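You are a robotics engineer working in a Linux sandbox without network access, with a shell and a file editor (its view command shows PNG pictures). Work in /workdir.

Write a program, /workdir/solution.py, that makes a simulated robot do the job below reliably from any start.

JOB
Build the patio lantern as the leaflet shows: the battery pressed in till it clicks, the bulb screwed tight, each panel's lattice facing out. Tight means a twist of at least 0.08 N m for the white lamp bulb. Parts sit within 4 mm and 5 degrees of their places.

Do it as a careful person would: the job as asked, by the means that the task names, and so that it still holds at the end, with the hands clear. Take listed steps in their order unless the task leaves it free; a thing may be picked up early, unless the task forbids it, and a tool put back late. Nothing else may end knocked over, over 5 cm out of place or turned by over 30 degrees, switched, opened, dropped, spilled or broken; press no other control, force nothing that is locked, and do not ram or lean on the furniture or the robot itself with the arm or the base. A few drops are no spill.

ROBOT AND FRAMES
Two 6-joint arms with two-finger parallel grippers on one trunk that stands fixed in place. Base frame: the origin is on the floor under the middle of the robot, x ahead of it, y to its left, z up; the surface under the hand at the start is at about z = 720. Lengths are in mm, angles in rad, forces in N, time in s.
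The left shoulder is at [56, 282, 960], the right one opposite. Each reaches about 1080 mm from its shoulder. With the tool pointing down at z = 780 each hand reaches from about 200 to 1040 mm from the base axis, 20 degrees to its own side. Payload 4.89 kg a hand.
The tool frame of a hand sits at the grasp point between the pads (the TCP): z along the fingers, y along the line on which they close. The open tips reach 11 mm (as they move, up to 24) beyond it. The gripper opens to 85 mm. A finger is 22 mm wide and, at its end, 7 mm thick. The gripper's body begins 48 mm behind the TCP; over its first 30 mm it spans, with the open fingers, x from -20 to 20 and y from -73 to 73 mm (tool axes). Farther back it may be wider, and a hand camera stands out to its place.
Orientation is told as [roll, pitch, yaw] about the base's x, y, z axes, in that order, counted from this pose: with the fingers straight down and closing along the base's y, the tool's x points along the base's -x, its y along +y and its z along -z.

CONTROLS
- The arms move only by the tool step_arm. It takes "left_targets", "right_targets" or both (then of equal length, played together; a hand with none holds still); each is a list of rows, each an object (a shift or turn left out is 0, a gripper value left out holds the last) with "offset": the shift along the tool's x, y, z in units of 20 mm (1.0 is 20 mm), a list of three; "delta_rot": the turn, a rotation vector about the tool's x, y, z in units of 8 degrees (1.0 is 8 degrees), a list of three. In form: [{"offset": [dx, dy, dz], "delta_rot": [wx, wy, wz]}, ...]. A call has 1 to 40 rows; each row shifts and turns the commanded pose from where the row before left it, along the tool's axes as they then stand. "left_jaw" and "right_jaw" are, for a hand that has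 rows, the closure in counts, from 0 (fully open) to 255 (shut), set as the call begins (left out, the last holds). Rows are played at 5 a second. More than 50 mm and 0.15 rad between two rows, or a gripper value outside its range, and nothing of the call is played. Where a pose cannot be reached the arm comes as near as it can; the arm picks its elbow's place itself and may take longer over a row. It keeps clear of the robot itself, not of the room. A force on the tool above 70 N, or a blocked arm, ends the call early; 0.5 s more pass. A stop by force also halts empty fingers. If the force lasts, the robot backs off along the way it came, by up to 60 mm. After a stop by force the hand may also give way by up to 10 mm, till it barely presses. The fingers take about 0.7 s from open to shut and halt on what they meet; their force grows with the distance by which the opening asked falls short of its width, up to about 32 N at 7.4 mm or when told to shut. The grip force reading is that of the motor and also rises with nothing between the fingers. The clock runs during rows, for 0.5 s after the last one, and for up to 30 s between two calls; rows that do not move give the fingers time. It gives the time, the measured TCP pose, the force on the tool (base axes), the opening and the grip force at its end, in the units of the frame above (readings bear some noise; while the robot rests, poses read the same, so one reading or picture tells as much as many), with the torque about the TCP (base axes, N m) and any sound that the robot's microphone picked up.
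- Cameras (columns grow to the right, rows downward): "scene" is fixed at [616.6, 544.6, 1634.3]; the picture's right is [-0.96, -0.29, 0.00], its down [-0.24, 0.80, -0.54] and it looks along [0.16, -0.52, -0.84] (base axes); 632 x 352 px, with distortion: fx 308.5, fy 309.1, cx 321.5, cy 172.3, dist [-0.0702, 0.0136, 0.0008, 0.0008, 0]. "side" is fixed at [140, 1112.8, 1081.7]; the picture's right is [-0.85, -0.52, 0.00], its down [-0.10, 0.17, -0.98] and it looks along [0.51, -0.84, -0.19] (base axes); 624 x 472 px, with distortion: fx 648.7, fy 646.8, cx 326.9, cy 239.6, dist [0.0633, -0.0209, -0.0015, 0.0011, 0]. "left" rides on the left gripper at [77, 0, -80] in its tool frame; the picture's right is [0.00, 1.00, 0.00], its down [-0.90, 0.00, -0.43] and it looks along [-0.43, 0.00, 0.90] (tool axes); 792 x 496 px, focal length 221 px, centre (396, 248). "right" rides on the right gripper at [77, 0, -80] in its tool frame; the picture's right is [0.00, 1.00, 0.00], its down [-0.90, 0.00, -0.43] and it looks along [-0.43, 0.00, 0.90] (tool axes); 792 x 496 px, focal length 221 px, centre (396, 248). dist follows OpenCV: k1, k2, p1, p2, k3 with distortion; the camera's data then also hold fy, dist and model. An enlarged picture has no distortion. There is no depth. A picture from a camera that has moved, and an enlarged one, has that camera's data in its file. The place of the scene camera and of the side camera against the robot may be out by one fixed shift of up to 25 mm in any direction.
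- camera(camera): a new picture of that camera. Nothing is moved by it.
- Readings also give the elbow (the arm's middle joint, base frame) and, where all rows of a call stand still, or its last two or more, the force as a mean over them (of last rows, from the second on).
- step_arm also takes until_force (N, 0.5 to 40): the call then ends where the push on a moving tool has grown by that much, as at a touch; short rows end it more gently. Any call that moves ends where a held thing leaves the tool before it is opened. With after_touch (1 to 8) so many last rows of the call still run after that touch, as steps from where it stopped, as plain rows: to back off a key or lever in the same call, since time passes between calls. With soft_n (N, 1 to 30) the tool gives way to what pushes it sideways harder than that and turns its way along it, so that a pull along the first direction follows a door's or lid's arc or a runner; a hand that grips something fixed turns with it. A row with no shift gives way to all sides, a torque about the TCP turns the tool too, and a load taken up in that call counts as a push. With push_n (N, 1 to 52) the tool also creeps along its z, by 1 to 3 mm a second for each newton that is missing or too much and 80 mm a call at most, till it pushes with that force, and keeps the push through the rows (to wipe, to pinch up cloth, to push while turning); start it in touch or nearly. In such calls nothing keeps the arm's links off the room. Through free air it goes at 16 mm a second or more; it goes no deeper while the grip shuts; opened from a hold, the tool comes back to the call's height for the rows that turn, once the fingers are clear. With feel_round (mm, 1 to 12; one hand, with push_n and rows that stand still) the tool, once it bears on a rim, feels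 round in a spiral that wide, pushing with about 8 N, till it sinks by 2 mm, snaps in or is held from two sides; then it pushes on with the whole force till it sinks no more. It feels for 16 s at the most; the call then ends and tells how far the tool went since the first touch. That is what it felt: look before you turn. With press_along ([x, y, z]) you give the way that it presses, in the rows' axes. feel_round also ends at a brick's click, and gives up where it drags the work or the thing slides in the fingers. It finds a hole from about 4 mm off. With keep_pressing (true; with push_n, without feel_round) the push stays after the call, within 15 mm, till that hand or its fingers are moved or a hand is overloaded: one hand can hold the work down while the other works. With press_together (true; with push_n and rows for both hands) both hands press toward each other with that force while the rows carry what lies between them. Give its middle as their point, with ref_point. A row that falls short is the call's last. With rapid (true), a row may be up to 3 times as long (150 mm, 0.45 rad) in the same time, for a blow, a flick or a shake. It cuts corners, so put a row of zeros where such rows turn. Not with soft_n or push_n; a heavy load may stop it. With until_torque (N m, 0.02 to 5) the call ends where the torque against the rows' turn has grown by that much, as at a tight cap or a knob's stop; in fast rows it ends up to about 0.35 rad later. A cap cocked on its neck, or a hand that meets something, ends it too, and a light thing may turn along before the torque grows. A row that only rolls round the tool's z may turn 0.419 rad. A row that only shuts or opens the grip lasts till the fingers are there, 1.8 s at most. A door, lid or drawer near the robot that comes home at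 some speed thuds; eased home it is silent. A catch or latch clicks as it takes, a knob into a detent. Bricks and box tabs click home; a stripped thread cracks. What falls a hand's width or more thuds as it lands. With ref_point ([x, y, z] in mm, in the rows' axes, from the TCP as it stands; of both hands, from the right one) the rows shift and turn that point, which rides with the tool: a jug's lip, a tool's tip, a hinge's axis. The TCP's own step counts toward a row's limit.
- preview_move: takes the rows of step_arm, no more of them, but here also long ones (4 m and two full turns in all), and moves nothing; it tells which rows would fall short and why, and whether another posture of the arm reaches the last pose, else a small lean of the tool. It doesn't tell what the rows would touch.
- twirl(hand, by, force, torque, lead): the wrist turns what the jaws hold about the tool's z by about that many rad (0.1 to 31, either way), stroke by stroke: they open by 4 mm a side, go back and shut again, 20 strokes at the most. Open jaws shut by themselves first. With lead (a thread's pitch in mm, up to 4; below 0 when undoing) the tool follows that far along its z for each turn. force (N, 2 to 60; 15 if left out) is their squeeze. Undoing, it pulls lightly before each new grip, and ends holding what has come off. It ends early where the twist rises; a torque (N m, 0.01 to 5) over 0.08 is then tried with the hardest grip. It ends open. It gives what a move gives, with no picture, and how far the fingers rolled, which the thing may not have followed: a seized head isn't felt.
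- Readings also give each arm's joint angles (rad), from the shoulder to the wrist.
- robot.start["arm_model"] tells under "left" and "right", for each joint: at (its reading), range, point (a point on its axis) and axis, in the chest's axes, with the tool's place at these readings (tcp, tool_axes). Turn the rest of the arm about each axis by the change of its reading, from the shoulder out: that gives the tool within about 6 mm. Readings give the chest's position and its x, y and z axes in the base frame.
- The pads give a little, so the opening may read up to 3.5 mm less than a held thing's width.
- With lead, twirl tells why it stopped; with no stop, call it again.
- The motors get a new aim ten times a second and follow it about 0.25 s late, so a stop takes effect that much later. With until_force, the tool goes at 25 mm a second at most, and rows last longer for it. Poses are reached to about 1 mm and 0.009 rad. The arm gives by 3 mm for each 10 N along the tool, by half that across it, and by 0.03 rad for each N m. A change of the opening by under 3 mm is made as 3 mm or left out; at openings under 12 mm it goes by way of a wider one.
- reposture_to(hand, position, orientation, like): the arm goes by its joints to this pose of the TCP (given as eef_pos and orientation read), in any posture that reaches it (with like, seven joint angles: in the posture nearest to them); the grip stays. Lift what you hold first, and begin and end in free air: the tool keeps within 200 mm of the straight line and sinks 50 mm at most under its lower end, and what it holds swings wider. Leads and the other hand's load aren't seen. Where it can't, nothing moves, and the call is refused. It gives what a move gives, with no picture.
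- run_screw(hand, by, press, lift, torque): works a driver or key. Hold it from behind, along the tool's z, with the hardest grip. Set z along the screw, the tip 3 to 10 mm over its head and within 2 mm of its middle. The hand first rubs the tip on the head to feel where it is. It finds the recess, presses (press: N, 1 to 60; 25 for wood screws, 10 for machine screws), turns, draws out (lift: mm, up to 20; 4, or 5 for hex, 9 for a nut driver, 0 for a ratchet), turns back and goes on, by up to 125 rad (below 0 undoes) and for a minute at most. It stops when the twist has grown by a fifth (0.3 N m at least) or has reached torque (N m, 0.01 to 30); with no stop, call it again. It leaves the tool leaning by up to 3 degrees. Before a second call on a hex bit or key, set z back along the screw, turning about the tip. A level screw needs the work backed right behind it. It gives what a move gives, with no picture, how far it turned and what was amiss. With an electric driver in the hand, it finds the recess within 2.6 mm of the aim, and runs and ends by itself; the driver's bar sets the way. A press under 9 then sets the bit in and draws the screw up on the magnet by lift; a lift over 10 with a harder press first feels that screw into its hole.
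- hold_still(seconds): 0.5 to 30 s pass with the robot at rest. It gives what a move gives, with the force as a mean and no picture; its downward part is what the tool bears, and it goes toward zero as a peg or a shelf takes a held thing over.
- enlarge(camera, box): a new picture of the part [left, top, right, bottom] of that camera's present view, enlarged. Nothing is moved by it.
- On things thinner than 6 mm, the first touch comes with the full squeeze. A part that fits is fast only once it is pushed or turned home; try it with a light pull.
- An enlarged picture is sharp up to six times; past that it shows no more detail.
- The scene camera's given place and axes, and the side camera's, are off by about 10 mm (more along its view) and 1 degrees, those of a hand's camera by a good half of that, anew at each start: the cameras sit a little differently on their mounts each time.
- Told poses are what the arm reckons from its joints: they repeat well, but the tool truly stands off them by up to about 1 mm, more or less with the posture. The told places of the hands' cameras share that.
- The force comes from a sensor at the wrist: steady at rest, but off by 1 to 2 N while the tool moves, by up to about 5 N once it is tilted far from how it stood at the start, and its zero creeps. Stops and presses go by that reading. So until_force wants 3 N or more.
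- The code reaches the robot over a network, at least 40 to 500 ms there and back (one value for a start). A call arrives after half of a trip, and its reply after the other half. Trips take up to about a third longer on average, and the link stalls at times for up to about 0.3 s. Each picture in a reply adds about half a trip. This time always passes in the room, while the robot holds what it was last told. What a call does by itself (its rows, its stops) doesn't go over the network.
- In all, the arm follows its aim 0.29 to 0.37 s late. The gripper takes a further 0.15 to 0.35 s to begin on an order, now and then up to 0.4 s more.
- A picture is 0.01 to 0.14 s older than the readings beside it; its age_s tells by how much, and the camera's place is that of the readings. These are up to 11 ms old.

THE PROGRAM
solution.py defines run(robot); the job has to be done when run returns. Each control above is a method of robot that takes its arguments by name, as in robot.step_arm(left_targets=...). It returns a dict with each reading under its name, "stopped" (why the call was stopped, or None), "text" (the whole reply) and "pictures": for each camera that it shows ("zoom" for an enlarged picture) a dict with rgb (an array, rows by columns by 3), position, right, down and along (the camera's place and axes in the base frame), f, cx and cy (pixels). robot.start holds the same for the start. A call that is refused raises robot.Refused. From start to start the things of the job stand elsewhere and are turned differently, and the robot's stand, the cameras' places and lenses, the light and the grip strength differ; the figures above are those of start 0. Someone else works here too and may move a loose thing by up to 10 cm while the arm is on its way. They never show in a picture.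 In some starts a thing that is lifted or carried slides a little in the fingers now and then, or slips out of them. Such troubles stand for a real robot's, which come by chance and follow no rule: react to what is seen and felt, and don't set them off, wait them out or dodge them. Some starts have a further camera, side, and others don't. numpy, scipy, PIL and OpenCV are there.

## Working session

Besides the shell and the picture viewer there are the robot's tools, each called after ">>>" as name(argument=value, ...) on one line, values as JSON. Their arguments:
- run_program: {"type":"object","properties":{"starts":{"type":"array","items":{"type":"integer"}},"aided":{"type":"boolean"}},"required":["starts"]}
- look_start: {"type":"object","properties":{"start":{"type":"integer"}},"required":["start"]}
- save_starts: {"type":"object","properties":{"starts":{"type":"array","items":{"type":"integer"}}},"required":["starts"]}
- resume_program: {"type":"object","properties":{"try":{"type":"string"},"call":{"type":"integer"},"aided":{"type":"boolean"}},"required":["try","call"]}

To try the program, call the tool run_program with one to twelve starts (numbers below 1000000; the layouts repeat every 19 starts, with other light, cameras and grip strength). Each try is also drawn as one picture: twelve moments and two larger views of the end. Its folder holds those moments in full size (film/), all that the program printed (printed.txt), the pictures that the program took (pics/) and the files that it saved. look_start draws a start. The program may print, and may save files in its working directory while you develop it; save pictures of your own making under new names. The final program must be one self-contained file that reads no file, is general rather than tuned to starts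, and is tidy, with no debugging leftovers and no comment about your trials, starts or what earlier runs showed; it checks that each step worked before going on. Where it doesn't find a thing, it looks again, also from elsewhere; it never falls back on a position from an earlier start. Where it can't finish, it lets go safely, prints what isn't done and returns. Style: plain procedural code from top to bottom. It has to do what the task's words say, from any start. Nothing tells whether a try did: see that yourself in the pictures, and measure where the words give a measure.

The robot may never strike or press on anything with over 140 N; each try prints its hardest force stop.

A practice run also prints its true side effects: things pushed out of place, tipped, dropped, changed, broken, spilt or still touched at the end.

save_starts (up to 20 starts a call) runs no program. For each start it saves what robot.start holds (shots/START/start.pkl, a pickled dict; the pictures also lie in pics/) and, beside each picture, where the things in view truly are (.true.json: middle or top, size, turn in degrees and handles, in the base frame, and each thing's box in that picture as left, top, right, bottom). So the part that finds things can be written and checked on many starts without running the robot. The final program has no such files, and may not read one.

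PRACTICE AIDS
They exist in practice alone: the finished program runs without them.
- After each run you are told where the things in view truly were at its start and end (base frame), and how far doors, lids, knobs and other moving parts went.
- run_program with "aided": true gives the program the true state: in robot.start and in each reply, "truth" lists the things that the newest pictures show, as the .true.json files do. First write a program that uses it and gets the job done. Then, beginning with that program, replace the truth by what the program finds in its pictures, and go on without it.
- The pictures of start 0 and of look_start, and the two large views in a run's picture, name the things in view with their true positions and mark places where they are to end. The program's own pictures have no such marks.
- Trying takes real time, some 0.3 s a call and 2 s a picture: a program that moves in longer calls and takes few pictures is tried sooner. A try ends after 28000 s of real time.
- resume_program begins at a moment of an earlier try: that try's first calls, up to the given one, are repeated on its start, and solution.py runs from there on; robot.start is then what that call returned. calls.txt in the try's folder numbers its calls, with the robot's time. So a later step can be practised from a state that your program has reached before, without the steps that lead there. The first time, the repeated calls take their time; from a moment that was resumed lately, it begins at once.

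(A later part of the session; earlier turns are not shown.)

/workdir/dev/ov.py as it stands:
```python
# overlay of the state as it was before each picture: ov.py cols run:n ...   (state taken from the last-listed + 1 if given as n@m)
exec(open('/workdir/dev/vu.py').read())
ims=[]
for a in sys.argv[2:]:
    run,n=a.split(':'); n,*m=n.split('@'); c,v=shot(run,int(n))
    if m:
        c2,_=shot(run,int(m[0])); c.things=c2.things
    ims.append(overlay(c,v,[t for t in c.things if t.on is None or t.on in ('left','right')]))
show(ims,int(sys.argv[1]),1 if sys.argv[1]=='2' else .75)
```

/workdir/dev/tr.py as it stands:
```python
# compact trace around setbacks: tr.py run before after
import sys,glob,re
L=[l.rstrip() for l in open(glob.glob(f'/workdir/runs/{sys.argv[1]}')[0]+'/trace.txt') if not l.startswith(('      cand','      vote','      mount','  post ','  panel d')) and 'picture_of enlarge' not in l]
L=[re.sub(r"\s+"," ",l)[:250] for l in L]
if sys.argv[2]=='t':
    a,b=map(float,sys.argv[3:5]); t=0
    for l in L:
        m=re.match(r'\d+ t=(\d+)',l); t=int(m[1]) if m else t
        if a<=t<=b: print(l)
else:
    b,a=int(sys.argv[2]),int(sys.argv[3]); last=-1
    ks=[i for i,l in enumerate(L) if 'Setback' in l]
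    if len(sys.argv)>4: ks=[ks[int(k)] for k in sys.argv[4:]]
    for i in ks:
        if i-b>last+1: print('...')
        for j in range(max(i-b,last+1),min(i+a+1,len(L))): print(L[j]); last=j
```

View /workdir/tmp/m.png

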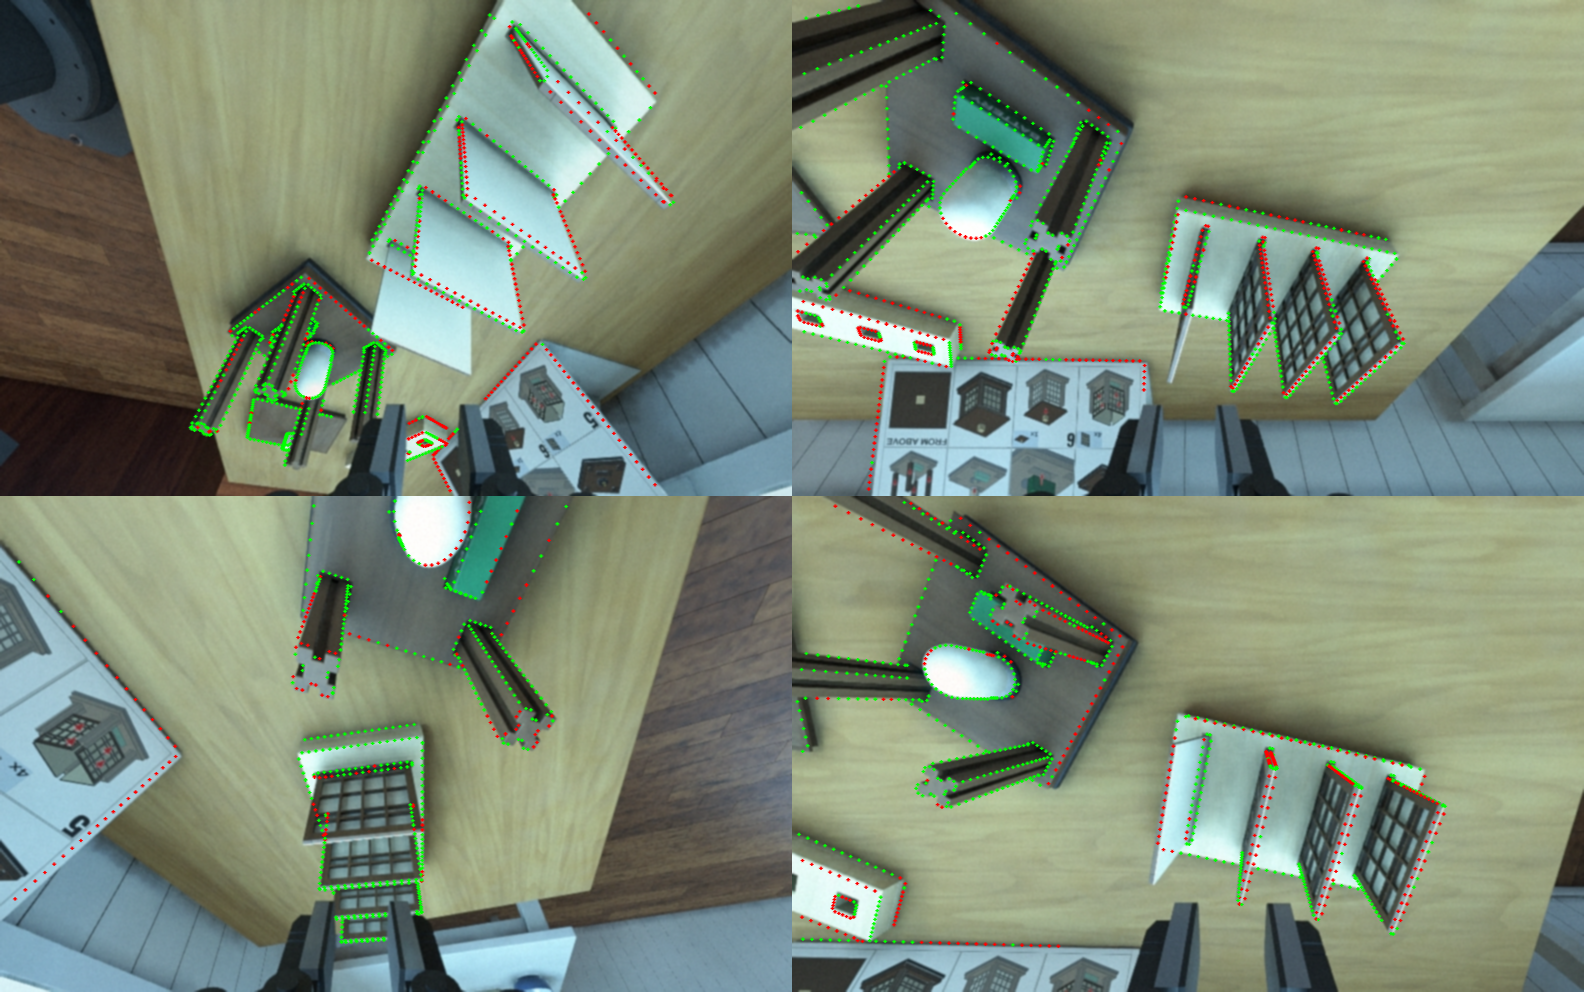

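```bash
cd /workdir && python3 dev/tr.py 018_start13 t 960 1215 | cut -c1-210 | grep -v -E "^(left|right) mount|^ (base|leaflet|panel holder|roof|battery|bulb|post holder) d=" | head -90
```

```text
362 t=988 r take_hand/park/travel 14 [ 470. -540.9 1081.3] F [-0.8 -0.1 -0.8] o 42.0
363 t=990 r travel/settle/glide 2 [ 470.2 -540.1 1080.4] F [-0.2 0.3 -0.4] o 42.0
364 t=994 l look_round/look_round/travel 14 [ 959.5 75.5 1019.5] F [0.7 1. 0.3] o 20.1
365 t=995 l travel/settle/glide 2 [ 959.1 74.2 1019.9] F [0.2 1.6 0. ] o 20.1
 look_round panel lost [1098.7 55. 722.1] [10. -0.2 -0. ] d=[ 317.2 -119.3 -74.9] yaw=101.0 tilt=90.0/7 cpu 2
367 t=1002 l find/man_lookout/travel 14 [ 620. 201.6 1229. ] F [ 1.7 1.1 -0.2] o 20.1
368 t=1003 l travel/settle/glide 2 [ 619.6 199.8 1230.1] F [ 0.6 1. -0.1] o 20.1
369 t=1007 r find/man_lookout/travel 14 [ 619.5 -199.5 1230.8] F [-0.6 -0.2 -1.4] o 42.0
>>> Setback: the panel cannot be got hold of.
374 t=1012 l get_clear 2 [ 619.8 199.3 1266.3] F [ 0.9 1. -0.9] o 20.1
375 t=1016 r take_hand/park/travel 14 [ 470.3 -540.3 1080.2] F [ 0. 0.6 -1.9] o 42.0
376 t=1019 l pick_up/reach_for/travel 13 {'left_jaw': 170} [862.4 230.6 935. ] F [0.8 0.6 0.1] o 27.9
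377 t=1022 l pick_up/reach_for/travel 3 {'until_force': 15} [862.4 230.1 911.4] F [0.8 0.4 0. ] o 27.9
378 t=1023 l travel/settle/glide 2 [863.8 228.6 911.4] F [0.4 1.1 0.5] o 27.9
 fit [379] panel holder 0.81 d=[ 0.7 -0.3 -0.2] yaw=0.1 tilt=0.0/0
 fit [379] panel 1.00 d=[ 0.6 -0.9 0.2] yaw=0.1 tilt=3.2/4
380 t=1025 l reach_for/go/glide 2 [863.7 228.7 896.4] F [0.5 0.4 0.4] o 27.9
381 t=1028 l install/pick_up/glide 8 {'until_force': 8} [864.1 231.6 862.2] F [1. 0.8 0.5] o 27.9
382 t=1030 l close_on/close_on/set_jaws 2 {'left_jaw': 255} [864.1 231.6 862.4] F [ 1. 0.7 -0.2] o 4.5
383 t=1032 l pick_up/go/glide 6 [863.9 228.6 907.4] F [ 0.7 0.6 -1.1] o 4.5 HELD panel d=[ 0.7 1.8 -0.8] tilt=4/3
>>> DROP panel 45
384 t=1034 l pick_up/go/glide 3 {'left_jaw': 214} [863.9 228.7 907.4] F [ 0.6 0.7 -0.7] o 14.1 HELD panel d=[ 4.3 1.1 24.9] tilt=7/3
385 t=1036 l pick_up/go/glide 4 {'left_jaw': 255} [863.9 228.7 907.4] F [ 0.5 0.8 -0.9] o 4.5 HELD panel d=[ 4. 4.2 25.2] tilt=6/3
386 t=1038 l insert/carry/travel 4 [ 864.3 227.9 1051.4] F [ 1.1 0.6 -0.9] o 4.5 HELD panel d=[ 4. 3.4 25.1] tilt=5/3
387 t=1042 l insert/carry/travel 14 [ 787.9 -17.4 1047.3] F [ 0.4 0.7 -0.6] o 4.5 HELD panel d=[ 3.9 3.5 24.8] tilt=3/0
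388 t=1046 r insert/post_watcher/travel 19 [ 799. -318.8 1130.1] F [-1.1 0.8 -0.3] o 42.0
 fit [389, 390] panel 0.69 d=[ 1. -1.2 12.2] yaw=-0.1 tilt=2.5/3
 fit [389, 390] base 0.79 d=[-0.8 -0.3 0.7] yaw=0.0 tilt=0.0/0
391 t=1049 l insert/line_up/glide 2 {'until_force': 5} [ 787.8 -21. 1046.1] F [ 0.9 1.4 -1.2] o 4.5 HELD panel d=[ 0.6 1.9 11.6] tilt=3/0
 fit [392, 393] panel 0.71 d=[ 0.6 -2.5 3.4] yaw=0.4 tilt=0.6/3
 fit [392, 393] base 0.81 d=[-0.7 0.1 0.6] yaw=0.1 tilt=0.0/0
394 t=1052 l insert/line_up/glide 3 {'until_force': 5} [ 788.1 -20.3 1053.7] F [ 0.7 0.3 -1.7] o 4.5 HELD panel d=[-0.9 1.6 3.3] tilt=4/0
 fit [395, 396] panel 0.72 d=[ 0.7 -2.4 -0.8] yaw=0.7 tilt=0.4/4
 fit [395, 396] base 0.89 d=[-0.8 0. 0.7] yaw=0.2 tilt=0.0/0
397 t=1055 l insert/line_up/glide 2 {'until_force': 5} [ 788.4 -20.7 1058. ] F [ 0.9 0.3 -1. ] o 4.5 HELD panel d=[-2.5 2.4 0. ] tilt=4/0
 fit [398, 399] panel 0.62 d=[-0.3 3.3 0.9] yaw=0.3 tilt=2.0/4
 fit [398, 399] base 0.89 d=[-0.8 0.1 0.6] yaw=0.2 tilt=0.1/0
400 t=1058 l insert/line_up/glide 2 {'until_force': 5} [ 789.6 -23.9 1056.9] F [ 0.6 0.9 -1.2] o 4.5 HELD panel d=[ 2.8 -2.8 0.1] tilt=2/0
 fit [401, 402] panel 0.75 d=[-0.7 7. -2.2] yaw=-0.5 tilt=0.9/2
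 fit [401, 402] base 0.87 d=[-1. -0.1 0.5] yaw=0.2 tilt=0.1/0
403 t=1061 l insert/line_up/glide 2 {'until_force': 5} [ 789.2 -27.6 1059.8] F [ 0.8 1.1 -0.9] o 4.5 HELD panel d=[ 4.5 -4. -3.1] tilt=2/0
>>> Setback: the panel could not be lined up.
404 t=1062 l get_clear 3 [ 772.3 -16.9 1095.9] F [ 0.7 0.2 -0.7] o 4.5 HELD panel d=[ 5.1 -4.3 -3.1] tilt=2/0
405 t=1066 l insert/carry/travel 14 [ 845.1 176.5 1074.2] F [ 0.5 0.5 -0.4] o 4.5 HELD panel d=[ 5.1 -3.6 -3.8] tilt=2/0
406 t=1073 l insert/carry/travel 6 {'until_force': 15} [844. 176. 930.5] F [ 0.5 1. -0.8] o 4.5 HELD panel d=[ 5.3 -2.2 -3.5] tilt=3/0
407 t=1075 r insert/post_watcher/travel 5 [ 870.5 -231.5 1130.2] F [-1.3 -0.3 -1. ] o 42.0
 fit [408, 409] panel 0.63 d=[ 5.3 -0. -2.3] yaw=0.8 tilt=0.8/3
 fit [408, 409] panel holder 0.88 d=[ 0.6 -0.2 -0.5] yaw=0.1 tilt=0.0/0
410 t=1079 l insert/line_up/glide 5 {'until_force': 5} [844.8 178. 915.2] F [0.7 0.8 0.1] o 4.5 HELD panel d=[ 4.4 -0.3 -2.5] tilt=3/0
 fit [411, 412] panel 0.70 d=[ 2.6 0.1 -3.5] yaw=0.3 tilt=0.6/3
 fit [411, 412] panel holder 0.87 d=[ 0.6 -0.1 -0.8] yaw=0.1 tilt=0.0/0
413 t=1082 l insert/line_up/glide 2 {'until_force': 5} [847.5 177.3 915.8] F [ 0.7 1.3 -0.2] o 4.5 HELD panel d=[ 2.3 -0.8 -3.3] tilt=4/0
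 fit [414, 415] panel 0.73 d=[ 0.8 0.7 -2.7] yaw=0.8 tilt=1.0/4
 fit [414, 415] panel holder 0.87 d=[ 0.8 -0.1 -0.9] yaw=0.1 tilt=0.0/0
416 t=1084 l insert/line_up/glide 2 {'until_force': 5} [851.6 176.9 915.4] F [-0.1 1.3 -0.8] o 4.5 HELD panel d=[-0.2 -0.6 -3.2] tilt=3/0
 fit [417, 418] panel 0.78 d=[-0.3 0.7 -3.7] yaw=0.4 tilt=0.4/3
 fit [417, 418] panel holder 0.86 d=[ 0.9 0.1 -1.1] yaw=0.0 tilt=0.1/0
419 t=1087 l insert/line_up/glide 2 {'until_force': 5} [851.7 176.9 915.3] F [-0.2 1.6 -0.4] o 4.5 HELD panel d=[-0.6 0.3 -3.8] tilt=3/0
420 t=1089 l insert/lower_in/glide 9 {'until_force': 4} [852.5 176.9 908.2] F [1.1 1.3 0.4] o 4.5 HELD panel d=[ 0.2 0.3 -4. ] tilt=3/0 ["stopped in row 7 (left hand): the force on the tool changed by as much a
 fit [421, 422] panel 0.79 d=[-0.1 -0.6 -3.2] yaw=1.0 tilt=0.4/3
 fit [421, 422] panel holder 0.87 d=[ 0.7 0.1 -1.3] yaw=0.0 tilt=0.1/0
423 t=1092 l lower_in/go/glide 3 [851.8 177.1 917.7] F [ 0.9 1.7 -1.4] o 4.5 HELD panel d=[-1.1 0.5 -2.6] tilt=3/0
 fit [424, 425] panel 0.77 d=[-0.8 -0.6 -3.3] yaw=0.8 tilt=0.9/3
 fit [424, 425] panel holder 0.86 d=[ 0.7 -0.1 -1.5] yaw=0.0 tilt=0.1/0
426 t=1095 l insert/line_up/glide 2 {'until_force': 5} [851.7 176.7 915.7] F [ 0.7 1.3 -0.6] o 4.5 HELD panel d=[-0.9 1.1 -3.2] tilt=4/1
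 fit [427, 428] panel 0.76 d=[-1.2 -0.3 -2.9] yaw=0.7 tilt=1.0/4
 fit [427, 428] panel holder 0.87 d=[ 0.9 -0. -1.5] yaw=0.0 tilt=0.1/0
429 t=1098 l insert/line_up/glide 2 {'until_force': 5} [850.9 177.6 914.4] F [ 1.3 0.8 -0.7] o 4.5 HELD panel d=[-1.7 -0.1 -3. ] tilt=4/0
 fit [430, 431] panel 0.74 d=[-1.4 0.3 -3.1] yaw=1.2 tilt=0.5/4
 fit [430, 431] panel holder 0.87 d=[ 1.1 0.2 -1.4] yaw=0.0 tilt=0.1/0
432 t=1100 l insert/line_up/glide 2 {'until_force': 5} [851.2 177.4 915.5] F [ 1.5 0.9 -0.8] o 4.5 HELD panel d=[-1.4 0.2 -2.7] tilt=4/0
433 t=1103 l insert/lower_in/glide 9 {'until_force': 4} [851.3 177.2 909.6] F [0.6 0.8 0.1] o 4.5 HELD panel d=[-1.3 0.4 -2.7] tilt=4/0 ["stopped in row 6 (left hand): the force on the tool changed by as much a
 fit [434, 435] panel 0.69 d=[-2.6 -0.1 -4.2] yaw=1.5 tilt=1.2/4
 fit [434, 435] panel holder 0.87 d=[ 1. 0.3 -1.2] yaw=0.0 tilt=0.1/0
436 t=1106 l lower_in/go/glide 3 [851.5 177.5 919.1] F [ 0.5 1.4 -1.3] o 4.5 HELD panel d=[-3. 0.2 -3.2] tilt=4/1
 fit [437, 438] panel 0.68 d=[-1.9 0. -4.6] yaw=1.2 tilt=0.8/4
 fit [437, 438] panel holder 0.86 d=[ 1. 0.1 -1.5] yaw=0.0 tilt=0.1/0
439 t=1108 l insert/line_up/glide 2 {'until_force': 5} [850.3 176.6 917.6] F [ 0.7 1.5 -0.7] o 4.5 HELD panel d=[-3.3 -0.2 -4.5] tilt=4/0
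 fit [440, 441] panel 0.69 d=[-2.4 1.1 -3.6] yaw=0.6 tilt=0.4/4
 fit [440, 441] panel holder 0.85 d=[ 1.3 0.2 -1.3] yaw=0.0 tilt=0.1/0
442 t=1111 l insert/line_up/glide 2 {'until_force': 5} [850.9 177.4 915.3] F [ 0.7 1.7 -0.6] o 4.5 HELD panel d=[-3.4 -0.8 -3.3] tilt=4/0
 fit [443, 444] panel 0.69 d=[-0.1 0.8 -3.2] yaw=1.0 tilt=2.7/4
 fit [443, 444] panel holder 0.85 d=[ 0.8 0.3 -1.4] yaw=0.0 tilt=0.1/0
445 t=1114 l insert/line_up/glide 2 {'until_force': 5} [853.3 176.6 915.6] F [ 0.8 0.9 -0.6] o 4.5 HELD panel d=[-0.6 -0.3 -3. ] tilt=3/0
 fit [446, 447] panel 0.73 d=[-0.9 0.7 -3.7] yaw=0.6 tilt=1.8/3
 fit [446, 447] panel holder 0.84 d=[ 0.7 -0. -1.7] yaw=0.0 tilt=0.1/0
448 t=1117 l insert/line_up/glide 2 {'until_force': 5} [850.2 177.6 915.4] F [ 1.3 0.9 -0.1] o 4.5 HELD panel d=[-1. -0.6 -3.7] tilt=3/0
 fit [449, 450] panel 0.75 d=[-0.9 1.5 -3.7] yaw=0.4 tilt=0.1/3
 fit [449, 450] panel holder 0.85 d=[ 0.8 0.5 -1.6] yaw=0.1 tilt=0.1/0
451 t=1119 l insert/line_up/glide 2 {'until_force': 5} [851.7 177.1 915.3] F [ 1.2 1.1 -0.6] o 4.5 HELD panel d=[-2.2 -0.8 -3.5] tilt=3/0
```

View /workdir/runs/018_start13/film.png

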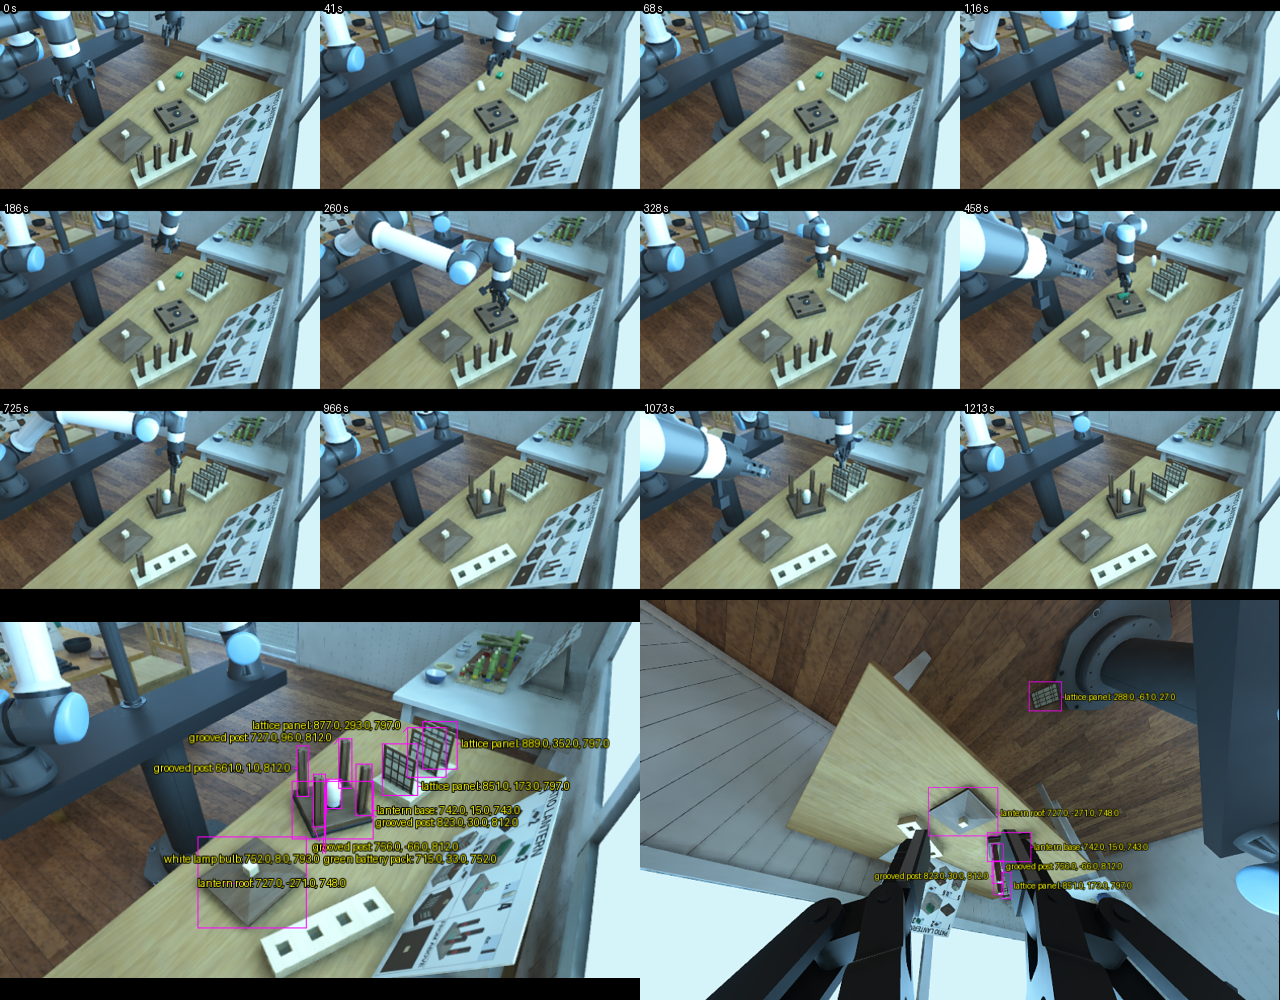

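```bash
cd /workdir && cat > dev/t2.sh <<'E'
#!/bin/sh
python3 dev/tr.py "$@" | grep -v -E "^(left|right) mount|^ (base|leaflet|panel holder|roof|battery|bulb|post holder) (d=|lost)|travel/settle|look_round/travel|man_lookout/travel|park/travel" | sed -e 's/F \[[^]]*\] //' -e 's/stopped in row/STOP/' -e 's/(left hand): //' -e 's/(right hand): //' | cut -c1-${W:-170}
E
chmod +x dev/t2.sh; dev/t2.sh 018_start14 t 826 1300 | head -120
```

```text
324 t=826 l pick_up/go/glide 4 {'left_jaw': 255} [705.8 209.3 906. ] o 0.0 HELD panel d=[-0.4 -3.4 45.5] tilt=7/3
>>> Setback: the panel slipped out of the fingers.
325 t=828 l get_clear/set_jaws 2 {'left_jaw': 195} [705.8 209.3 906.1] o 19.9
326 t=829 l get_clear 2 [705.7 209.3 941.7] o 19.9
 panel lost
 look_round panel None [707.4 218.6 747.7] [-0.3 -1. 9.9] d=[-1.9 -1.4 19.8] yaw=0.7 tilt=6.1/7 cpu 6
336 t=857 l pick_up/reach_for/travel 5 {'left_jaw': 170} [700.7 199.3 943.3] o 28.1
337 t=858 l pick_up/reach_for/travel 3 {'until_force': 15} [700.9 199.3 931. ] o 28.1
 fit [338] panel 0.78 d=[ 3.5 -2.7 19.8] yaw=-1.5 tilt=6.1/7
339 t=860 l reach_for/go/glide 2 [707.1 199.3 915.9] o 28.1
 fit [340] panel 0.79 d=[-0.8 0. 19.8] yaw=-1.4 tilt=6.1/7
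341 t=862 l reach_for/go/glide 2 [702.5 202.3 916.4] o 28.1
 fit [342] panel 0.76 d=[-2.7 1.3 19.8] yaw=-1.8 tilt=6.1/7
343 t=863 l reach_for/go/glide 2 [701. 203.6 915.8] o 28.1
>>> Setback: the panel does not keep still.
344 t=865 l get_clear 2 [700.3 203.9 952.1] o 28.1
345 t=866 l pick_up/reach_for/travel 2 {'left_jaw': 170} [699.5 203.1 943.1] o 28.1
346 t=868 l pick_up/reach_for/travel 3 {'until_force': 15} [699.3 203. 931.1] o 28.1
 fit [347] panel 0.71 d=[-2.7 1.4 19.8] yaw=-1.8 tilt=6.1/7
348 t=869 l reach_for/go/glide 2 [699.5 204.5 915.8] o 28.1
349 t=872 l install/pick_up/glide 8 {'until_force': 8} [701.2 207.5 880.8] o 28.1
350 t=873 l close_on/close_on/set_jaws 2 {'left_jaw': 255} [701.2 207.7 881. ] o 4.8
351 t=875 l pick_up/go/glide 6 [699.3 203. 930.8] o 4.3 HELD panel d=[-2.4 -0.7 18.6] tilt=6/6
352 t=877 l insert/carry/travel 4 [ 699. 202.9 1050.6] o 4.3 HELD panel d=[-2.7 -0.5 19.4] tilt=6/6
353 t=885 l insert/carry/travel 34 [ 753.6 8.3 1046.5] o 4.3 HELD panel d=[-3.2 -0.5 18.9] tilt=0/0
354 t=888 r insert/post_watcher/travel 11 [ 455.1 -220.1 1129.5] o 42.0
 fit [355, 356] panel 0.87 d=[-1.9 -0.9 6.9] yaw=0.2 tilt=0.3/0
 fit [355, 356] base 0.88 d=[-0.8 1.1 0.4] yaw=0.1 tilt=0.2/0
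357 t=890 l insert/line_up/glide 2 {'until_force': 5} [ 751.8 6.6 1042.3] o 4.3 HELD panel d=[-0.9 -1.6 6.7] tilt=0/0
 fit [358, 359] panel 0.82 d=[-1.1 -0.6 -0.7] yaw=0.6 tilt=0.9/0
 fit [358, 359] base 0.88 d=[-0.7 1.3 0.4] yaw=0.1 tilt=0.2/0
360 t=892 l insert/line_up/glide 3 {'until_force': 5} [ 750.7 5. 1050.5] o 4.3 HELD panel d=[-1.3 -0.8 -0.4] tilt=1/0
 fit [361, 362] panel 0.82 d=[-1.6 -1.4 -1. ] yaw=0.0 tilt=0.8/1
 fit [361, 362] base 0.89 d=[-0.9 1.2 0.4] yaw=0.1 tilt=0.2/0
363 t=895 l insert/line_up/glide 2 {'until_force': 5} [ 750.7 6.6 1050.4] o 4.3 HELD panel d=[-1.1 -1.2 -1.1] tilt=0/0
364 t=897 l insert/lower_in/glide 9 {'until_force': 4} [ 750.9 6.4 1033. ] o 4.3 HELD panel d=[-1.3 -1. -0.5] tilt=0/0
365 t=904 l insert/lower_in/glide 27 {'until_force': 8} [751.4 6.5 903.5] o 4.3 HELD panel d=[-1. -0.4 -1. ] tilt=0/0
366 t=906 l install/let_go/set_jaws 2 {'left_jaw': 176} [751.4 6.6 903.6] o 25.9
367 t=908 l let_go/go/glide 6 [752.1 8.6 949.2] o 25.9
368 t=909 l go/settle/glide 2 [751.1 6.2 947.9] o 25.9
 fit [369, 370] panel 0.93 d=[-1.3 0.2 -0.1] yaw=0.1 tilt=0.1/0
 fit [369, 370] base 0.91 d=[-0.9 1.4 0.5] yaw=0.0 tilt=0.2/0
371 t=917 l pick_up/reach_for/travel 30 {'left_jaw': 170} [723.5 266. 934.7] o 28.8
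372 t=919 l pick_up/reach_for/travel 3 {'until_force': 15} [723.7 266. 910.7] o 28.8
 fit [374] panel holder 0.80 d=[-1.2 0.3 -0.1] yaw=0.3 tilt=0.1/0
 fit [374] panel 1.00 d=[-1.5 -0.1 0.3] yaw=0.3 tilt=3.1/4
375 t=922 l reach_for/go/glide 2 [724.5 266.8 896.5] o 28.8
376 t=924 l install/pick_up/glide 7 {'until_force': 8} [726.1 268.5 862. ] o 28.8
377 t=926 l close_on/close_on/set_jaws 2 {'left_jaw': 255} [726.2 268.6 862.1] o 4.3
378 t=928 l pick_up/go/glide 4 [724.5 267.2 891.7] o 4.3 HELD panel d=[ 1.4 -0.5 -0.1] tilt=3/3
>>> DROP panel 30
379 t=930 l pick_up/go/glide 3 {'left_jaw': 215} [724.5 267.2 891.7] o 12.8 HELD panel d=[1.1 2.2 9.7] tilt=4/3
380 t=932 l pick_up/go/glide 4 {'left_jaw': 255} [724.5 267.2 891.7] o 4.3 HELD panel d=[ 1.3 -0.3 8.9] tilt=2/2
381 t=933 l go/settle/glide 2 [724.5 267. 891.6] o 4.3 HELD panel d=[ 1.3 -0.4 8.8] tilt=3/3
382 t=935 l insert/carry/travel 5 [ 724.7 266.2 1046.9] o 4.3 HELD panel d=[ 0.8 -1.1 9.1] tilt=3/3
383 t=943 l insert/carry/travel 36 [ 706.3 77.9 1045.5] o 4.3 HELD panel d=[ 1.5 0.2 15.6] tilt=0/0
 fit [384, 385] panel 0.93 d=[-0.2 -0.1 -0.4] yaw=0.2 tilt=0.7/0
 fit [384, 385] base 0.88 d=[-1. 1.5 0.5] yaw=0.1 tilt=0.2/0
386 t=945 l insert/line_up/glide 2 {'until_force': 5} [ 707.2 78.5 1047.3] o 4.3 HELD panel d=[ 0.1 -0. -0.7] tilt=0/0
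 fit [387, 388] panel 0.92 d=[ 0.4 0.4 -1. ] yaw=-0.1 tilt=0.2/0
 fit [387, 388] base 0.88 d=[-0.8 1.4 0.4] yaw=0.1 tilt=0.2/0
389 t=947 l insert/line_up/glide 2 {'until_force': 5} [ 707.1 77.5 1048.1] o 4.3 HELD panel d=[ 0.2 -0.5 -0.2] tilt=0/0
390 t=950 l insert/lower_in/glide 9 {'until_force': 4} [ 707.3 77.6 1030. ] o 4.3 HELD panel d=[-0.6 -0.6 -0.3] tilt=0/0
391 t=956 l insert/lower_in/glide 27 {'until_force': 8} [707.3 77.3 900. ] o 4.3 HELD panel d=[-0.5 -0.3 -0.3] tilt=0/0
392 t=958 l install/let_go/set_jaws 2 {'left_jaw': 176} [707.3 77.3 900. ] o 25.9
393 t=960 l let_go/go/glide 5 [707.2 75.8 944.1] o 25.9
394 t=961 l go/settle/glide 2 [706.9 77.6 945. ] o 25.9
 fit [395, 396] panel 1.00 d=[-0.8 0.2 0.4] yaw=0.1 tilt=0.4/0
 fit [395, 396] base 0.86 d=[-0.7 1.1 0.6] yaw=0.0 tilt=0.2/0
397 t=965 l pick_up/reach_for/travel 8 {'left_jaw': 170} [745. 322.2 936.8] o 28.8
398 t=967 l pick_up/reach_for/travel 3 {'until_force': 15} [745.3 322.2 913.1] o 28.8
 fit [399] panel holder 0.76 d=[-0.3 0.1 -0.1] yaw=0.3 tilt=0.1/0
 fit [399] panel 0.97 d=[-0.4 -0.1 0.3] yaw=0.7 tilt=4.6/5
400 t=969 l reach_for/go/glide 2 [745.6 319.4 897.2] o 28.8
401 t=971 l install/pick_up/glide 8 {'until_force': 8} [746.9 322.2 862.9] o 28.8
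402 t=973 l close_on/close_on/set_jaws 2 {'left_jaw': 255} [746.9 322.2 862.8] o 4.3
403 t=975 l pick_up/go/glide 7 [745.3 318.6 912.3] o 4.3 HELD panel d=[-0.1 0.5 -0.2] tilt=5/5
404 t=976 l insert/carry/travel 1 [745.3 318.6 922.5] o 4.3 HELD panel d=[-0.1 0.3 0. ] tilt=5/5
>>> DROP panel 60
405 t=978 l insert/carry/travel 3 {'left_jaw': 215} [745. 318.1 922.6] o 12.8 HELD panel d=[-1. 57.5 65.3] tilt=6/5
406 t=980 l insert/carry/travel 4 {'left_jaw': 255} [745. 318.1 922.6] o 0.0 HELD panel d=[-1. 57.5 65.3] tilt=6/5
>>> Setback: the panel slipped out of the fingers.
407 t=982 l get_clear/set_jaws 2 {'left_jaw': 195} [745. 318.1 922.7] o 19.9
408 t=983 l get_clear 2 [745.1 318.2 957.7] o 19.9
 panel lost
 look_round panel None [742. 316. 750.7] [-3.4 -9.4 -0. ] d=[-0.8 0.7 0.7] yaw=-180.0 tilt=90.0/90 cpu 5
418 t=1011 l recover_panel/slide/travel 8 {'left_jaw': 87} [718.4 250.3 940.6] o 55.9
419 t=1017 l recover_panel/slide/travel 5 {'until_force': 15} [718.4 250.7 832.8] o 55.9
 fit [420] panel 0.82 d=[-0.5 0.1 0.6] yaw=180.0 tilt=90.0/90
421 t=1019 l slide/go/glide 6 [718.5 250.3 787.4] o 55.9
422 t=1022 l recover_panel/slide/glide 12 {'until_force': 4} [718.8 250.4 772. ] o 55.9 ["STOP 11 the force on the tool changed by as much as was asked; the commanded pos
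423 t=1024 l install/recover_panel/slide 3 {'push_n': 7} [718.9 250.5 771.9] o 56.4
424 t=1026 l recover_panel/slide/glide 8 {'push_n': 7} [681.3 272.4 772.2] o 55.9
425 t=1028 l slide/go/glide 7 [680.7 272.6 839.8] o 55.9
426 t=1030 l go/settle/glide 2 [681.4 272. 841.9] o 55.9
 fit [427] panel 0.88 d=[-0.2 0.5 0.6] yaw=-180.0 tilt=90.0/90
428 t=1032 l recover_panel/slide/travel 3 [681.2 271.8 937.8] o 55.9
429 t=1034 l recover_panel/slide/travel 2 {'left_jaw': 87} [696.8 263. 939.7] o 55.9
430 t=1039 l recover_panel/slide/travel 5 {'until_force': 15} [696.7 262.6 832.6] o 55.9
 fit [431] panel 0.68 d=[-0.1 0.3 0.6] yaw=-180.0 tilt=90.0/90
432 t=1042 l slide/go/glide 6 [697.2 263. 787.3] o 55.9
433 t=1044 l recover_panel/slide/glide 12 {'until_force': 4} [696.9 263. 772.1] o 55.9 ["STOP 11 the force on the tool changed by as much as was asked; the commanded pose
434 t=1046 l install/recover_panel/slide 3 {'push_n': 7} [697. 263.1 772. ] o 56.4
435 t=1048 l recover_panel/slide/glide 4 {'push_n': 7} [680.9 273. 772.1] o 56.4
436 t=1050 l slide/go/glide 7 [679.7 272.9 839.7] o 55.9
437 t=1051 l go/settle/glide 2 [681.4 273.1 842. ] o 55.9
 fit [438] panel 0.71 d=[-0.8 0.2 0.6] yaw=180.0 tilt=90.0/90
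439 t=1053 l pick_up/reach_for/travel 3 [681.9 272.7 938.4] o 55.9
440 t=1057 l pick_up/reach_for/travel 15 {'left_jaw': 170} [586. 206.9 937.6] o 28.1
441 t=1065 l pick_up/reach_for/travel 7 {'until_force': 15} [585.7 207. 757.7] o 28.1
442 t=1068 l transfer/pick_up/glide 11 {'until_force': 8} [619.3 243.4 757.6] o 28.1
443 t=1070 l close_on/close_on/set_jaws 2 {'left_jaw': 255} [619.5 243.4 760.1] o 17.6
444 t=1075 l close_on/close_on/glide 19 [631.3 255.8 821.7] o 4.3
445 t=1077 l pick_up/go/glide 6 [631.3 255.4 871.4] o 4.3 HELD panel d=[-1. 0.7 8.6] tilt=64/64
446 t=1079 l insert/carry/travel 5 [ 631.6 255.6 1039.7] o 4.3 HELD panel d=[ 0.3 1.5 12.7] tilt=65/64
447 t=1083 l insert/carry/travel 18 [ 660.5 239. 1031. ] o 4.3 HELD panel d=[ 0.8 0.7 12. ] tilt=3/0
448 t=1090 l insert/carry/travel 6 {'until_force': 15} [659.9 239.6 887.1] o 4.3 HELD panel d=[ 0.5 1.2 12.3] tilt=3/0
449 t=1094 r insert/post_watcher/travel 13 [ 793. -313.9 1129.6] o 42.0
 fit [450, 451] panel 0.72 d=[-6.2 2.6 2.7] yaw=-0.0 tilt=2.3/3
 fit [450, 451] panel holder 0.77 d=[ 1.3 -0.4 -0.1] yaw=0.2 tilt=0.1/0
```

```bash
cd /workdir && dev/t2.sh 018_start14 t 1094 1400 | grep -v "panel holder 0" | head -90
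```

```text
449 t=1094 r insert/post_watcher/travel 13 [ 793. -313.9 1129.6] o 42.0
 fit [450, 451] panel 0.72 d=[-6.2 2.6 2.7] yaw=-0.0 tilt=2.3/3
452 t=1096 l insert/line_up/glide 3 {'until_force': 5} [660.1 236.7 878.9] o 4.3 HELD panel d=[-5.4 -0.5 4.8] tilt=1/0
 fit [453, 454] panel 0.88 d=[-6. 2.7 2.4] yaw=0.2 tilt=0.8/1
455 t=1098 l insert/line_up/glide 2 {'until_force': 5} [660.6 237.6 878.1] o 4.3 HELD panel d=[-4.3 -0.2 4.9] tilt=0/0
 fit [456, 457] panel 0.89 d=[-5.5 2.5 1.9] yaw=0.8 tilt=0.3/0
458 t=1100 l insert/line_up/glide 2 {'until_force': 5} [659.7 238.1 879. ] o 4.3 HELD panel d=[-5.1 0.4 4.5] tilt=1/0
459 t=1102 l insert/lower_in/glide 9 {'until_force': 4} [659.8 238.2 874.9] o 4.3 HELD panel d=[-5.2 -0.6 4.6] tilt=1/0 ["STOP 5 the force on the tool changed by as much 
 fit [460, 461] panel 0.87 d=[-5.1 1.9 2.1] yaw=0.3 tilt=1.0/1
462 t=1104 l lower_in/go/glide 3 [659.6 238.3 881.2] o 4.3 HELD panel d=[-4.3 0.1 4.5] tilt=1/1
 fit [463, 464] panel 0.84 d=[-4.7 2. 2.9] yaw=0.1 tilt=0.2/1
465 t=1106 l insert/line_up/glide 2 {'until_force': 5} [657.5 237.4 877.6] o 4.3 HELD panel d=[-2.9 -0.6 3.9] tilt=1/0
 fit [466, 467] panel 0.85 d=[-3. 1.5 2.1] yaw=-0.1 tilt=0.7/1
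468 t=1108 l insert/line_up/glide 2 {'until_force': 5} [658.1 238.5 878.6] o 4.3 HELD panel d=[-2.3 -0.4 3.6] tilt=0/0
 fit [469, 470] panel 0.82 d=[-2.7 1. 2.7] yaw=-0.0 tilt=0.4/0
471 t=1110 l insert/line_up/glide 2 {'until_force': 5} [657.6 239. 878.8] o 4.3 HELD panel d=[-1.7 -0.3 4.2] tilt=0/0
472 t=1112 l insert/lower_in/glide 9 {'until_force': 4} [657.2 239. 875. ] o 4.3 HELD panel d=[-2.7 0.2 4.3] tilt=1/0 ["STOP 5 the force on the tool changed by as much as
 fit [473, 474] panel 0.90 d=[-5.6 2.3 1.6] yaw=0.7 tilt=1.3/1
475 t=1114 l lower_in/go/glide 3 [657.3 238.9 881.1] o 4.3 HELD panel d=[-4.6 -0.1 4.1] tilt=1/1
 fit [476, 477] panel 0.83 d=[-3.3 1.7 1.5] yaw=0.4 tilt=2.1/1
478 t=1116 l insert/line_up/glide 2 {'until_force': 5} [658.1 237.5 879.7] o 4.3 HELD panel d=[-2. -0.5 2.8] tilt=1/0
 fit [479, 480] panel 0.83 d=[-3.6 1.4 2.3] yaw=0.3 tilt=1.1/1
481 t=1118 l insert/line_up/glide 2 {'until_force': 5} [658.7 238. 879.2] o 4.3 HELD panel d=[-2.8 0.1 4.3] tilt=0/0
 fit [482, 483] panel 0.88 d=[-5.4 2.3 2.7] yaw=0.6 tilt=0.1/0
484 t=1120 l insert/line_up/glide 2 {'until_force': 5} [661. 237.3 879.4] o 4.3 HELD panel d=[-4. -0.1 5. ] tilt=0/0
485 t=1121 l insert/lower_in/glide 9 {'until_force': 4} [660.7 237.4 875.4] o 4.3 HELD panel d=[-4.7 -0.1 4.2] tilt=1/0 ["STOP 4 the force on the tool changed by as much 
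 fit [486, 487] panel 0.85 d=[-3. 1.2 2.4] yaw=0.2 tilt=1.0/1
488 t=1124 l lower_in/go/glide 3 [660.7 237.4 882.3] o 4.3 HELD panel d=[-2. -0. 3.4] tilt=1/1
>>> Setback: the panel does not go in.
489 t=1125 l get_clear 2 [660.3 237.5 917.6] o 4.3 HELD panel d=[-2.3 0. 3.9] tilt=1/1
490 t=1126 l insert/carry/travel 4 [ 660.5 237.6 1038.3] o 4.3 HELD panel d=[-2.2 -0.2 3.6] tilt=1/1
491 t=1128 l insert/carry/travel 2 [ 659.3 238.6 1038.3] o 4.3 HELD panel d=[-2.6 -0.4 3.6] tilt=1/0
492 t=1135 l insert/carry/travel 6 {'until_force': 15} [658.9 238.5 894. ] o 4.3 HELD panel d=[-2.2 -0.6 3.1] tilt=1/0
 fit [493, 494] panel 0.77 d=[-5.5 2.7 2.4] yaw=0.1 tilt=1.0/1
495 t=1137 l insert/line_up/glide 5 {'until_force': 5} [660. 237.4 878.3] o 4.3 HELD panel d=[-4.4 -0.1 4.8] tilt=1/0
 fit [496, 497] panel 0.81 d=[-3.8 1.9 2.2] yaw=0.2 tilt=0.3/1
498 t=1139 l insert/line_up/glide 2 {'until_force': 5} [658.8 237.1 878.2] o 4.3 HELD panel d=[-3.4 -0.3 4.3] tilt=0/0
 fit [499, 500] panel 0.85 d=[-5.9 2.1 3. ] yaw=0.1 tilt=0.5/0
501 t=1142 l insert/line_up/glide 2 {'until_force': 5} [660.6 238.2 879.1] o 4.3 HELD panel d=[-4.8 -0.5 4.8] tilt=0/0
 fit [502, 503] panel 0.85 d=[-3.3 2. 2.7] yaw=-0.1 tilt=0.9/0
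504 t=1144 l insert/line_up/glide 2 {'until_force': 5} [658. 237.9 879.5] o 4.3 HELD panel d=[-2.9 0. 2.7] tilt=0/0
 fit [505, 506] panel 0.83 d=[-4.1 1.5 1.8] yaw=0.3 tilt=0.2/0
507 t=1146 l insert/line_up/glide 2 {'until_force': 5} [659.2 237.9 878.7] o 4.3 HELD panel d=[-3.3 -0.3 4.2] tilt=1/0
508 t=1147 l insert/lower_in/glide 9 {'until_force': 4} [659.1 237.8 877.4] o 4.3 HELD panel d=[-3.5 -0.2 3.9] tilt=1/0 ["STOP 3 the force on the tool changed by as much 
 fit [509, 510] panel 0.86 d=[-6. 2.5 2.3] yaw=0.3 tilt=0.6/1
511 t=1149 l lower_in/go/glide 3 [659.3 237.9 882.5] o 4.3 HELD panel d=[-4. -0.8 4.3] tilt=1/1
 fit [512, 513] panel 0.82 d=[-4.5 2.1 2.3] yaw=0.3 tilt=0.5/1
514 t=1151 l insert/line_up/glide 2 {'until_force': 5} [660. 237.3 878.7] o 4.3 HELD panel d=[-4.6 -0.1 4.1] tilt=0/0
 fit [515, 516] panel 0.87 d=[-4.9 2.2 2. ] yaw=0.3 tilt=0.5/0
517 t=1153 l insert/line_up/glide 2 {'until_force': 5} [659.8 237.3 878.5] o 4.3 HELD panel d=[-3.5 -0.4 4.2] tilt=0/0
518 t=1155 l insert/lower_in/glide 9 {'until_force': 4} [659.8 237.4 874.5] o 4.3 HELD panel d=[-4.8 -0.1 3.6] tilt=1/0 ["STOP 5 the force on the tool changed by as much 
 fit [519, 520] panel 0.90 d=[-5.9 2.3 2.5] yaw=0.6 tilt=1.4/1
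521 t=1157 l lower_in/go/glide 3 [659.6 237.3 880.5] o 4.3 HELD panel d=[-5. 0.1 4.9] tilt=1/1
 fit [522, 523] panel 0.86 d=[-5.3 2.2 2.2] yaw=0.3 tilt=2.2/1
524 t=1159 l insert/line_up/glide 2 {'until_force': 5} [661.4 237.4 880.8] o 4.3 HELD panel d=[-4.3 -1.1 4.1] tilt=1/0
 fit [525, 526] panel 0.85 d=[-5.3 3. 2.2] yaw=0.3 tilt=0.8/1
527 t=1161 l insert/line_up/glide 2 {'until_force': 5} [660.5 236.3 879.4] o 4.3 HELD panel d=[-4.4 0.1 4.4] tilt=0/0
528 t=1163 l insert/lower_in/glide 9 {'until_force': 4} [660.4 236.5 875.7] o 4.3 HELD panel d=[-5.3 -1. 3.9] tilt=1/0 ["STOP 4 the force on the tool changed by as much a
 fit [529, 530] panel 0.87 d=[-4. 1. 1.9] yaw=0.4 tilt=0.9/1
531 t=1165 l lower_in/go/glide 3 [660.5 236.5 881.9] o 4.3 HELD panel d=[-2.4 0.4 4.5] tilt=1/1
>>> Setback: the panel does not go in.
532 t=1166 l get_clear 2 [660.4 237.4 917.5] o 4.3 HELD panel d=[-2.1 -0.7 3.9] tilt=1/1
>>> Setback: the left hand was stopped on its way.
540 t=1181 l get_clear 2 [ 447.3 -236.1 1074.1] o 4.3 HELD panel d=[-1.9 -0.9 4.6] tilt=3/3
>>> Setback: the left hand was stopped on its way.
546 t=1193 l get_clear 2 [ 447.7 -236.3 1074.5] o 4.3 HELD panel d=[-2.5 -0.4 4.3] tilt=3/3
>>> Setback: the left hand was stopped on its way.
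552 t=1204 l get_clear 2 [ 447.5 -236.6 1074.7] o 4.3 HELD panel d=[-2.9 -0.6 4.5] tilt=3/3
>>> Setback: the left hand was stopped on its way.
558 t=1217 l get_clear 2 [ 447.6 -236.7 1071.2] o 4.3 HELD panel d=[ 0.6 -0.4 6. ] tilt=2/3
>>> Setback: the left hand was stopped on its way.
565 t=1230 l get_clear 2 [ 447.2 -236.4 1074. ] o 4.3 HELD panel d=[ 0. -0.4 6. ] tilt=2/4
>>> Setback: the left hand was stopped on its way.
571 t=1242 l get_clear 2 [ 446.5 -235.7 1074.4] o 4.3 HELD panel d=[ 0.2 -0.9 6.2] tilt=2/3
>>> Setback: the left hand was stopped on its way.
577 t=1254 l get_clear 2 [ 447.1 -236.2 1074.7] o 4.3 HELD panel d=[ 0.8 -0.7 6.2] tilt=2/3
>>> Setback: the left hand was stopped on its way.
583 t=1270 l insert/carry/travel 19 [ 658.6 238.1 1036. ] o 4.3 HELD panel d=[ 0.5 -0.3 5.8] tilt=3/0
584 t=1277 l insert/carry/travel 6 {'until_force': 15} [658.8 237.5 892.1] o 4.3 HELD panel d=[ 0.3 -0.3 5.8] tilt=3/0
 fit [586, 587] panel 0.81 d=[-3.4 1.7 2.5] yaw=-0.3 tilt=2.1/3
588 t=1280 l insert/line_up/glide 4 {'until_force': 5} [659.2 238.6 880.2] o 4.3 HELD panel d=[-1.9 0.1 3.5] tilt=1/0
 fit [589, 590] panel 0.85 d=[-4.8 1.4 2.7] yaw=0.1 tilt=0.7/1
591 t=1282 l insert/line_up/glide 2 {'until_force': 5} [660. 237.4 879.5] o 4.3 HELD panel d=[-4.1 0.3 4.7] tilt=0/0
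 fit [592, 593] panel 0.84 d=[-5.3 2.2 2.2] yaw=0.2 tilt=0.3/0
594 t=1284 l insert/line_up/glide 2 {'until_force': 5} [660. 237.4 879.5] o 4.3 HELD panel d=[-4.3 -0.2 4.3] tilt=0/0
595 t=1286 l insert/lower_in/glide 9 {'until_force': 4} [660.1 237.6 876.1] o 4.3 HELD panel d=[-4.3 -0.4 3.2] tilt=1/0 ["STOP 5 the force on the tool changed by as much 
 fit [596, 597] panel 0.85 d=[-5. 2.3 2.3] yaw=0.1 tilt=1.0/1
598 t=1288 l lower_in/go/glide 3 [660.3 237.2 881.9] o 4.3 HELD panel d=[-4.1 -0.2 4.7] tilt=0/0
599 t=1290 l go/settle/glide 2 [659.4 238.1 881.7] o 4.3 HELD panel d=[-4.6 -0.5 5.2] tilt=1/1
 fit [600, 601] panel 0.80 d=[-5.8 3.2 2.7] yaw=0.2 tilt=1.0/1
```

```bash
cd /workdir && python3 dev/ov.py 2 018_start14:456@460 018_start14:457@460 018_start14:466@469 018_start14:467@469; python3 dev/tr.py 018_start14 t 1166 1182 | cut -c1-330
```

```text
532 t=1166 l get_clear 2 [660.4 237.4 917.5] F [ 1.1 -1.3 -0.4] o 4.3 HELD panel d=[-2.1 -0.7 3.9] tilt=1/1
533 t=1168 l look_round/look_round/travel 4 [ 660.1 237.3 1037.4] F [ 0.8 -2.1 -0.7] o 4.3 HELD panel d=[-2.3 -0.4 3.9] tilt=1/1
534 t=1171 l look_round/look_round/travel 13 [ 518.9 -147.1 1045.2] F [ 2.3 -0.9 0.8] o 4.3 HELD panel d=[-2. -0.3 4.1] tilt=4/4
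535 t=1173 l look_round/look_round/travel 3 {'until_force': 15} [ 518.8 -147.4 1021. ] F [ 1.8 -1.1 1.2] o 4.3 HELD panel d=[-1.9 -0.3 3.8] tilt=4/4
536 t=1175 l travel/settle/glide 2 [ 520.1 -148.7 1020. ] F [ 1.7 -1.1 0.4] o 4.3 HELD panel d=[-2.3 0.2 3.6] tilt=4/4
538 t=1176 l look_round/look_round/travel 1 [ 520.1 -149.7 1044. ] F [ 1.7 -1.7 0.4] o 4.3 HELD panel d=[-2.3 0.2 3.6] tilt=4/4
539 t=1180 l look_round/look_round/travel 17 [ 447.7 -236.7 1037.5] F [ 0.9 -1. -0.2] o 4.3 HELD panel d=[-2.6 -0.2 4.3] tilt=3/3 ['left hand out of reach, approached as far as the arm can: row 14 (row 14: the arm would meet the other arm; short by 5
>>> Setback: the left hand was stopped on its way.
540 t=1181 l get_clear 2 [ 447.3 -236.1 1074.1] F [ 1.6 -1.4 -0.6] o 4.3 HELD panel d=[-1.9 -0.9 4.6] tilt=3/3
```

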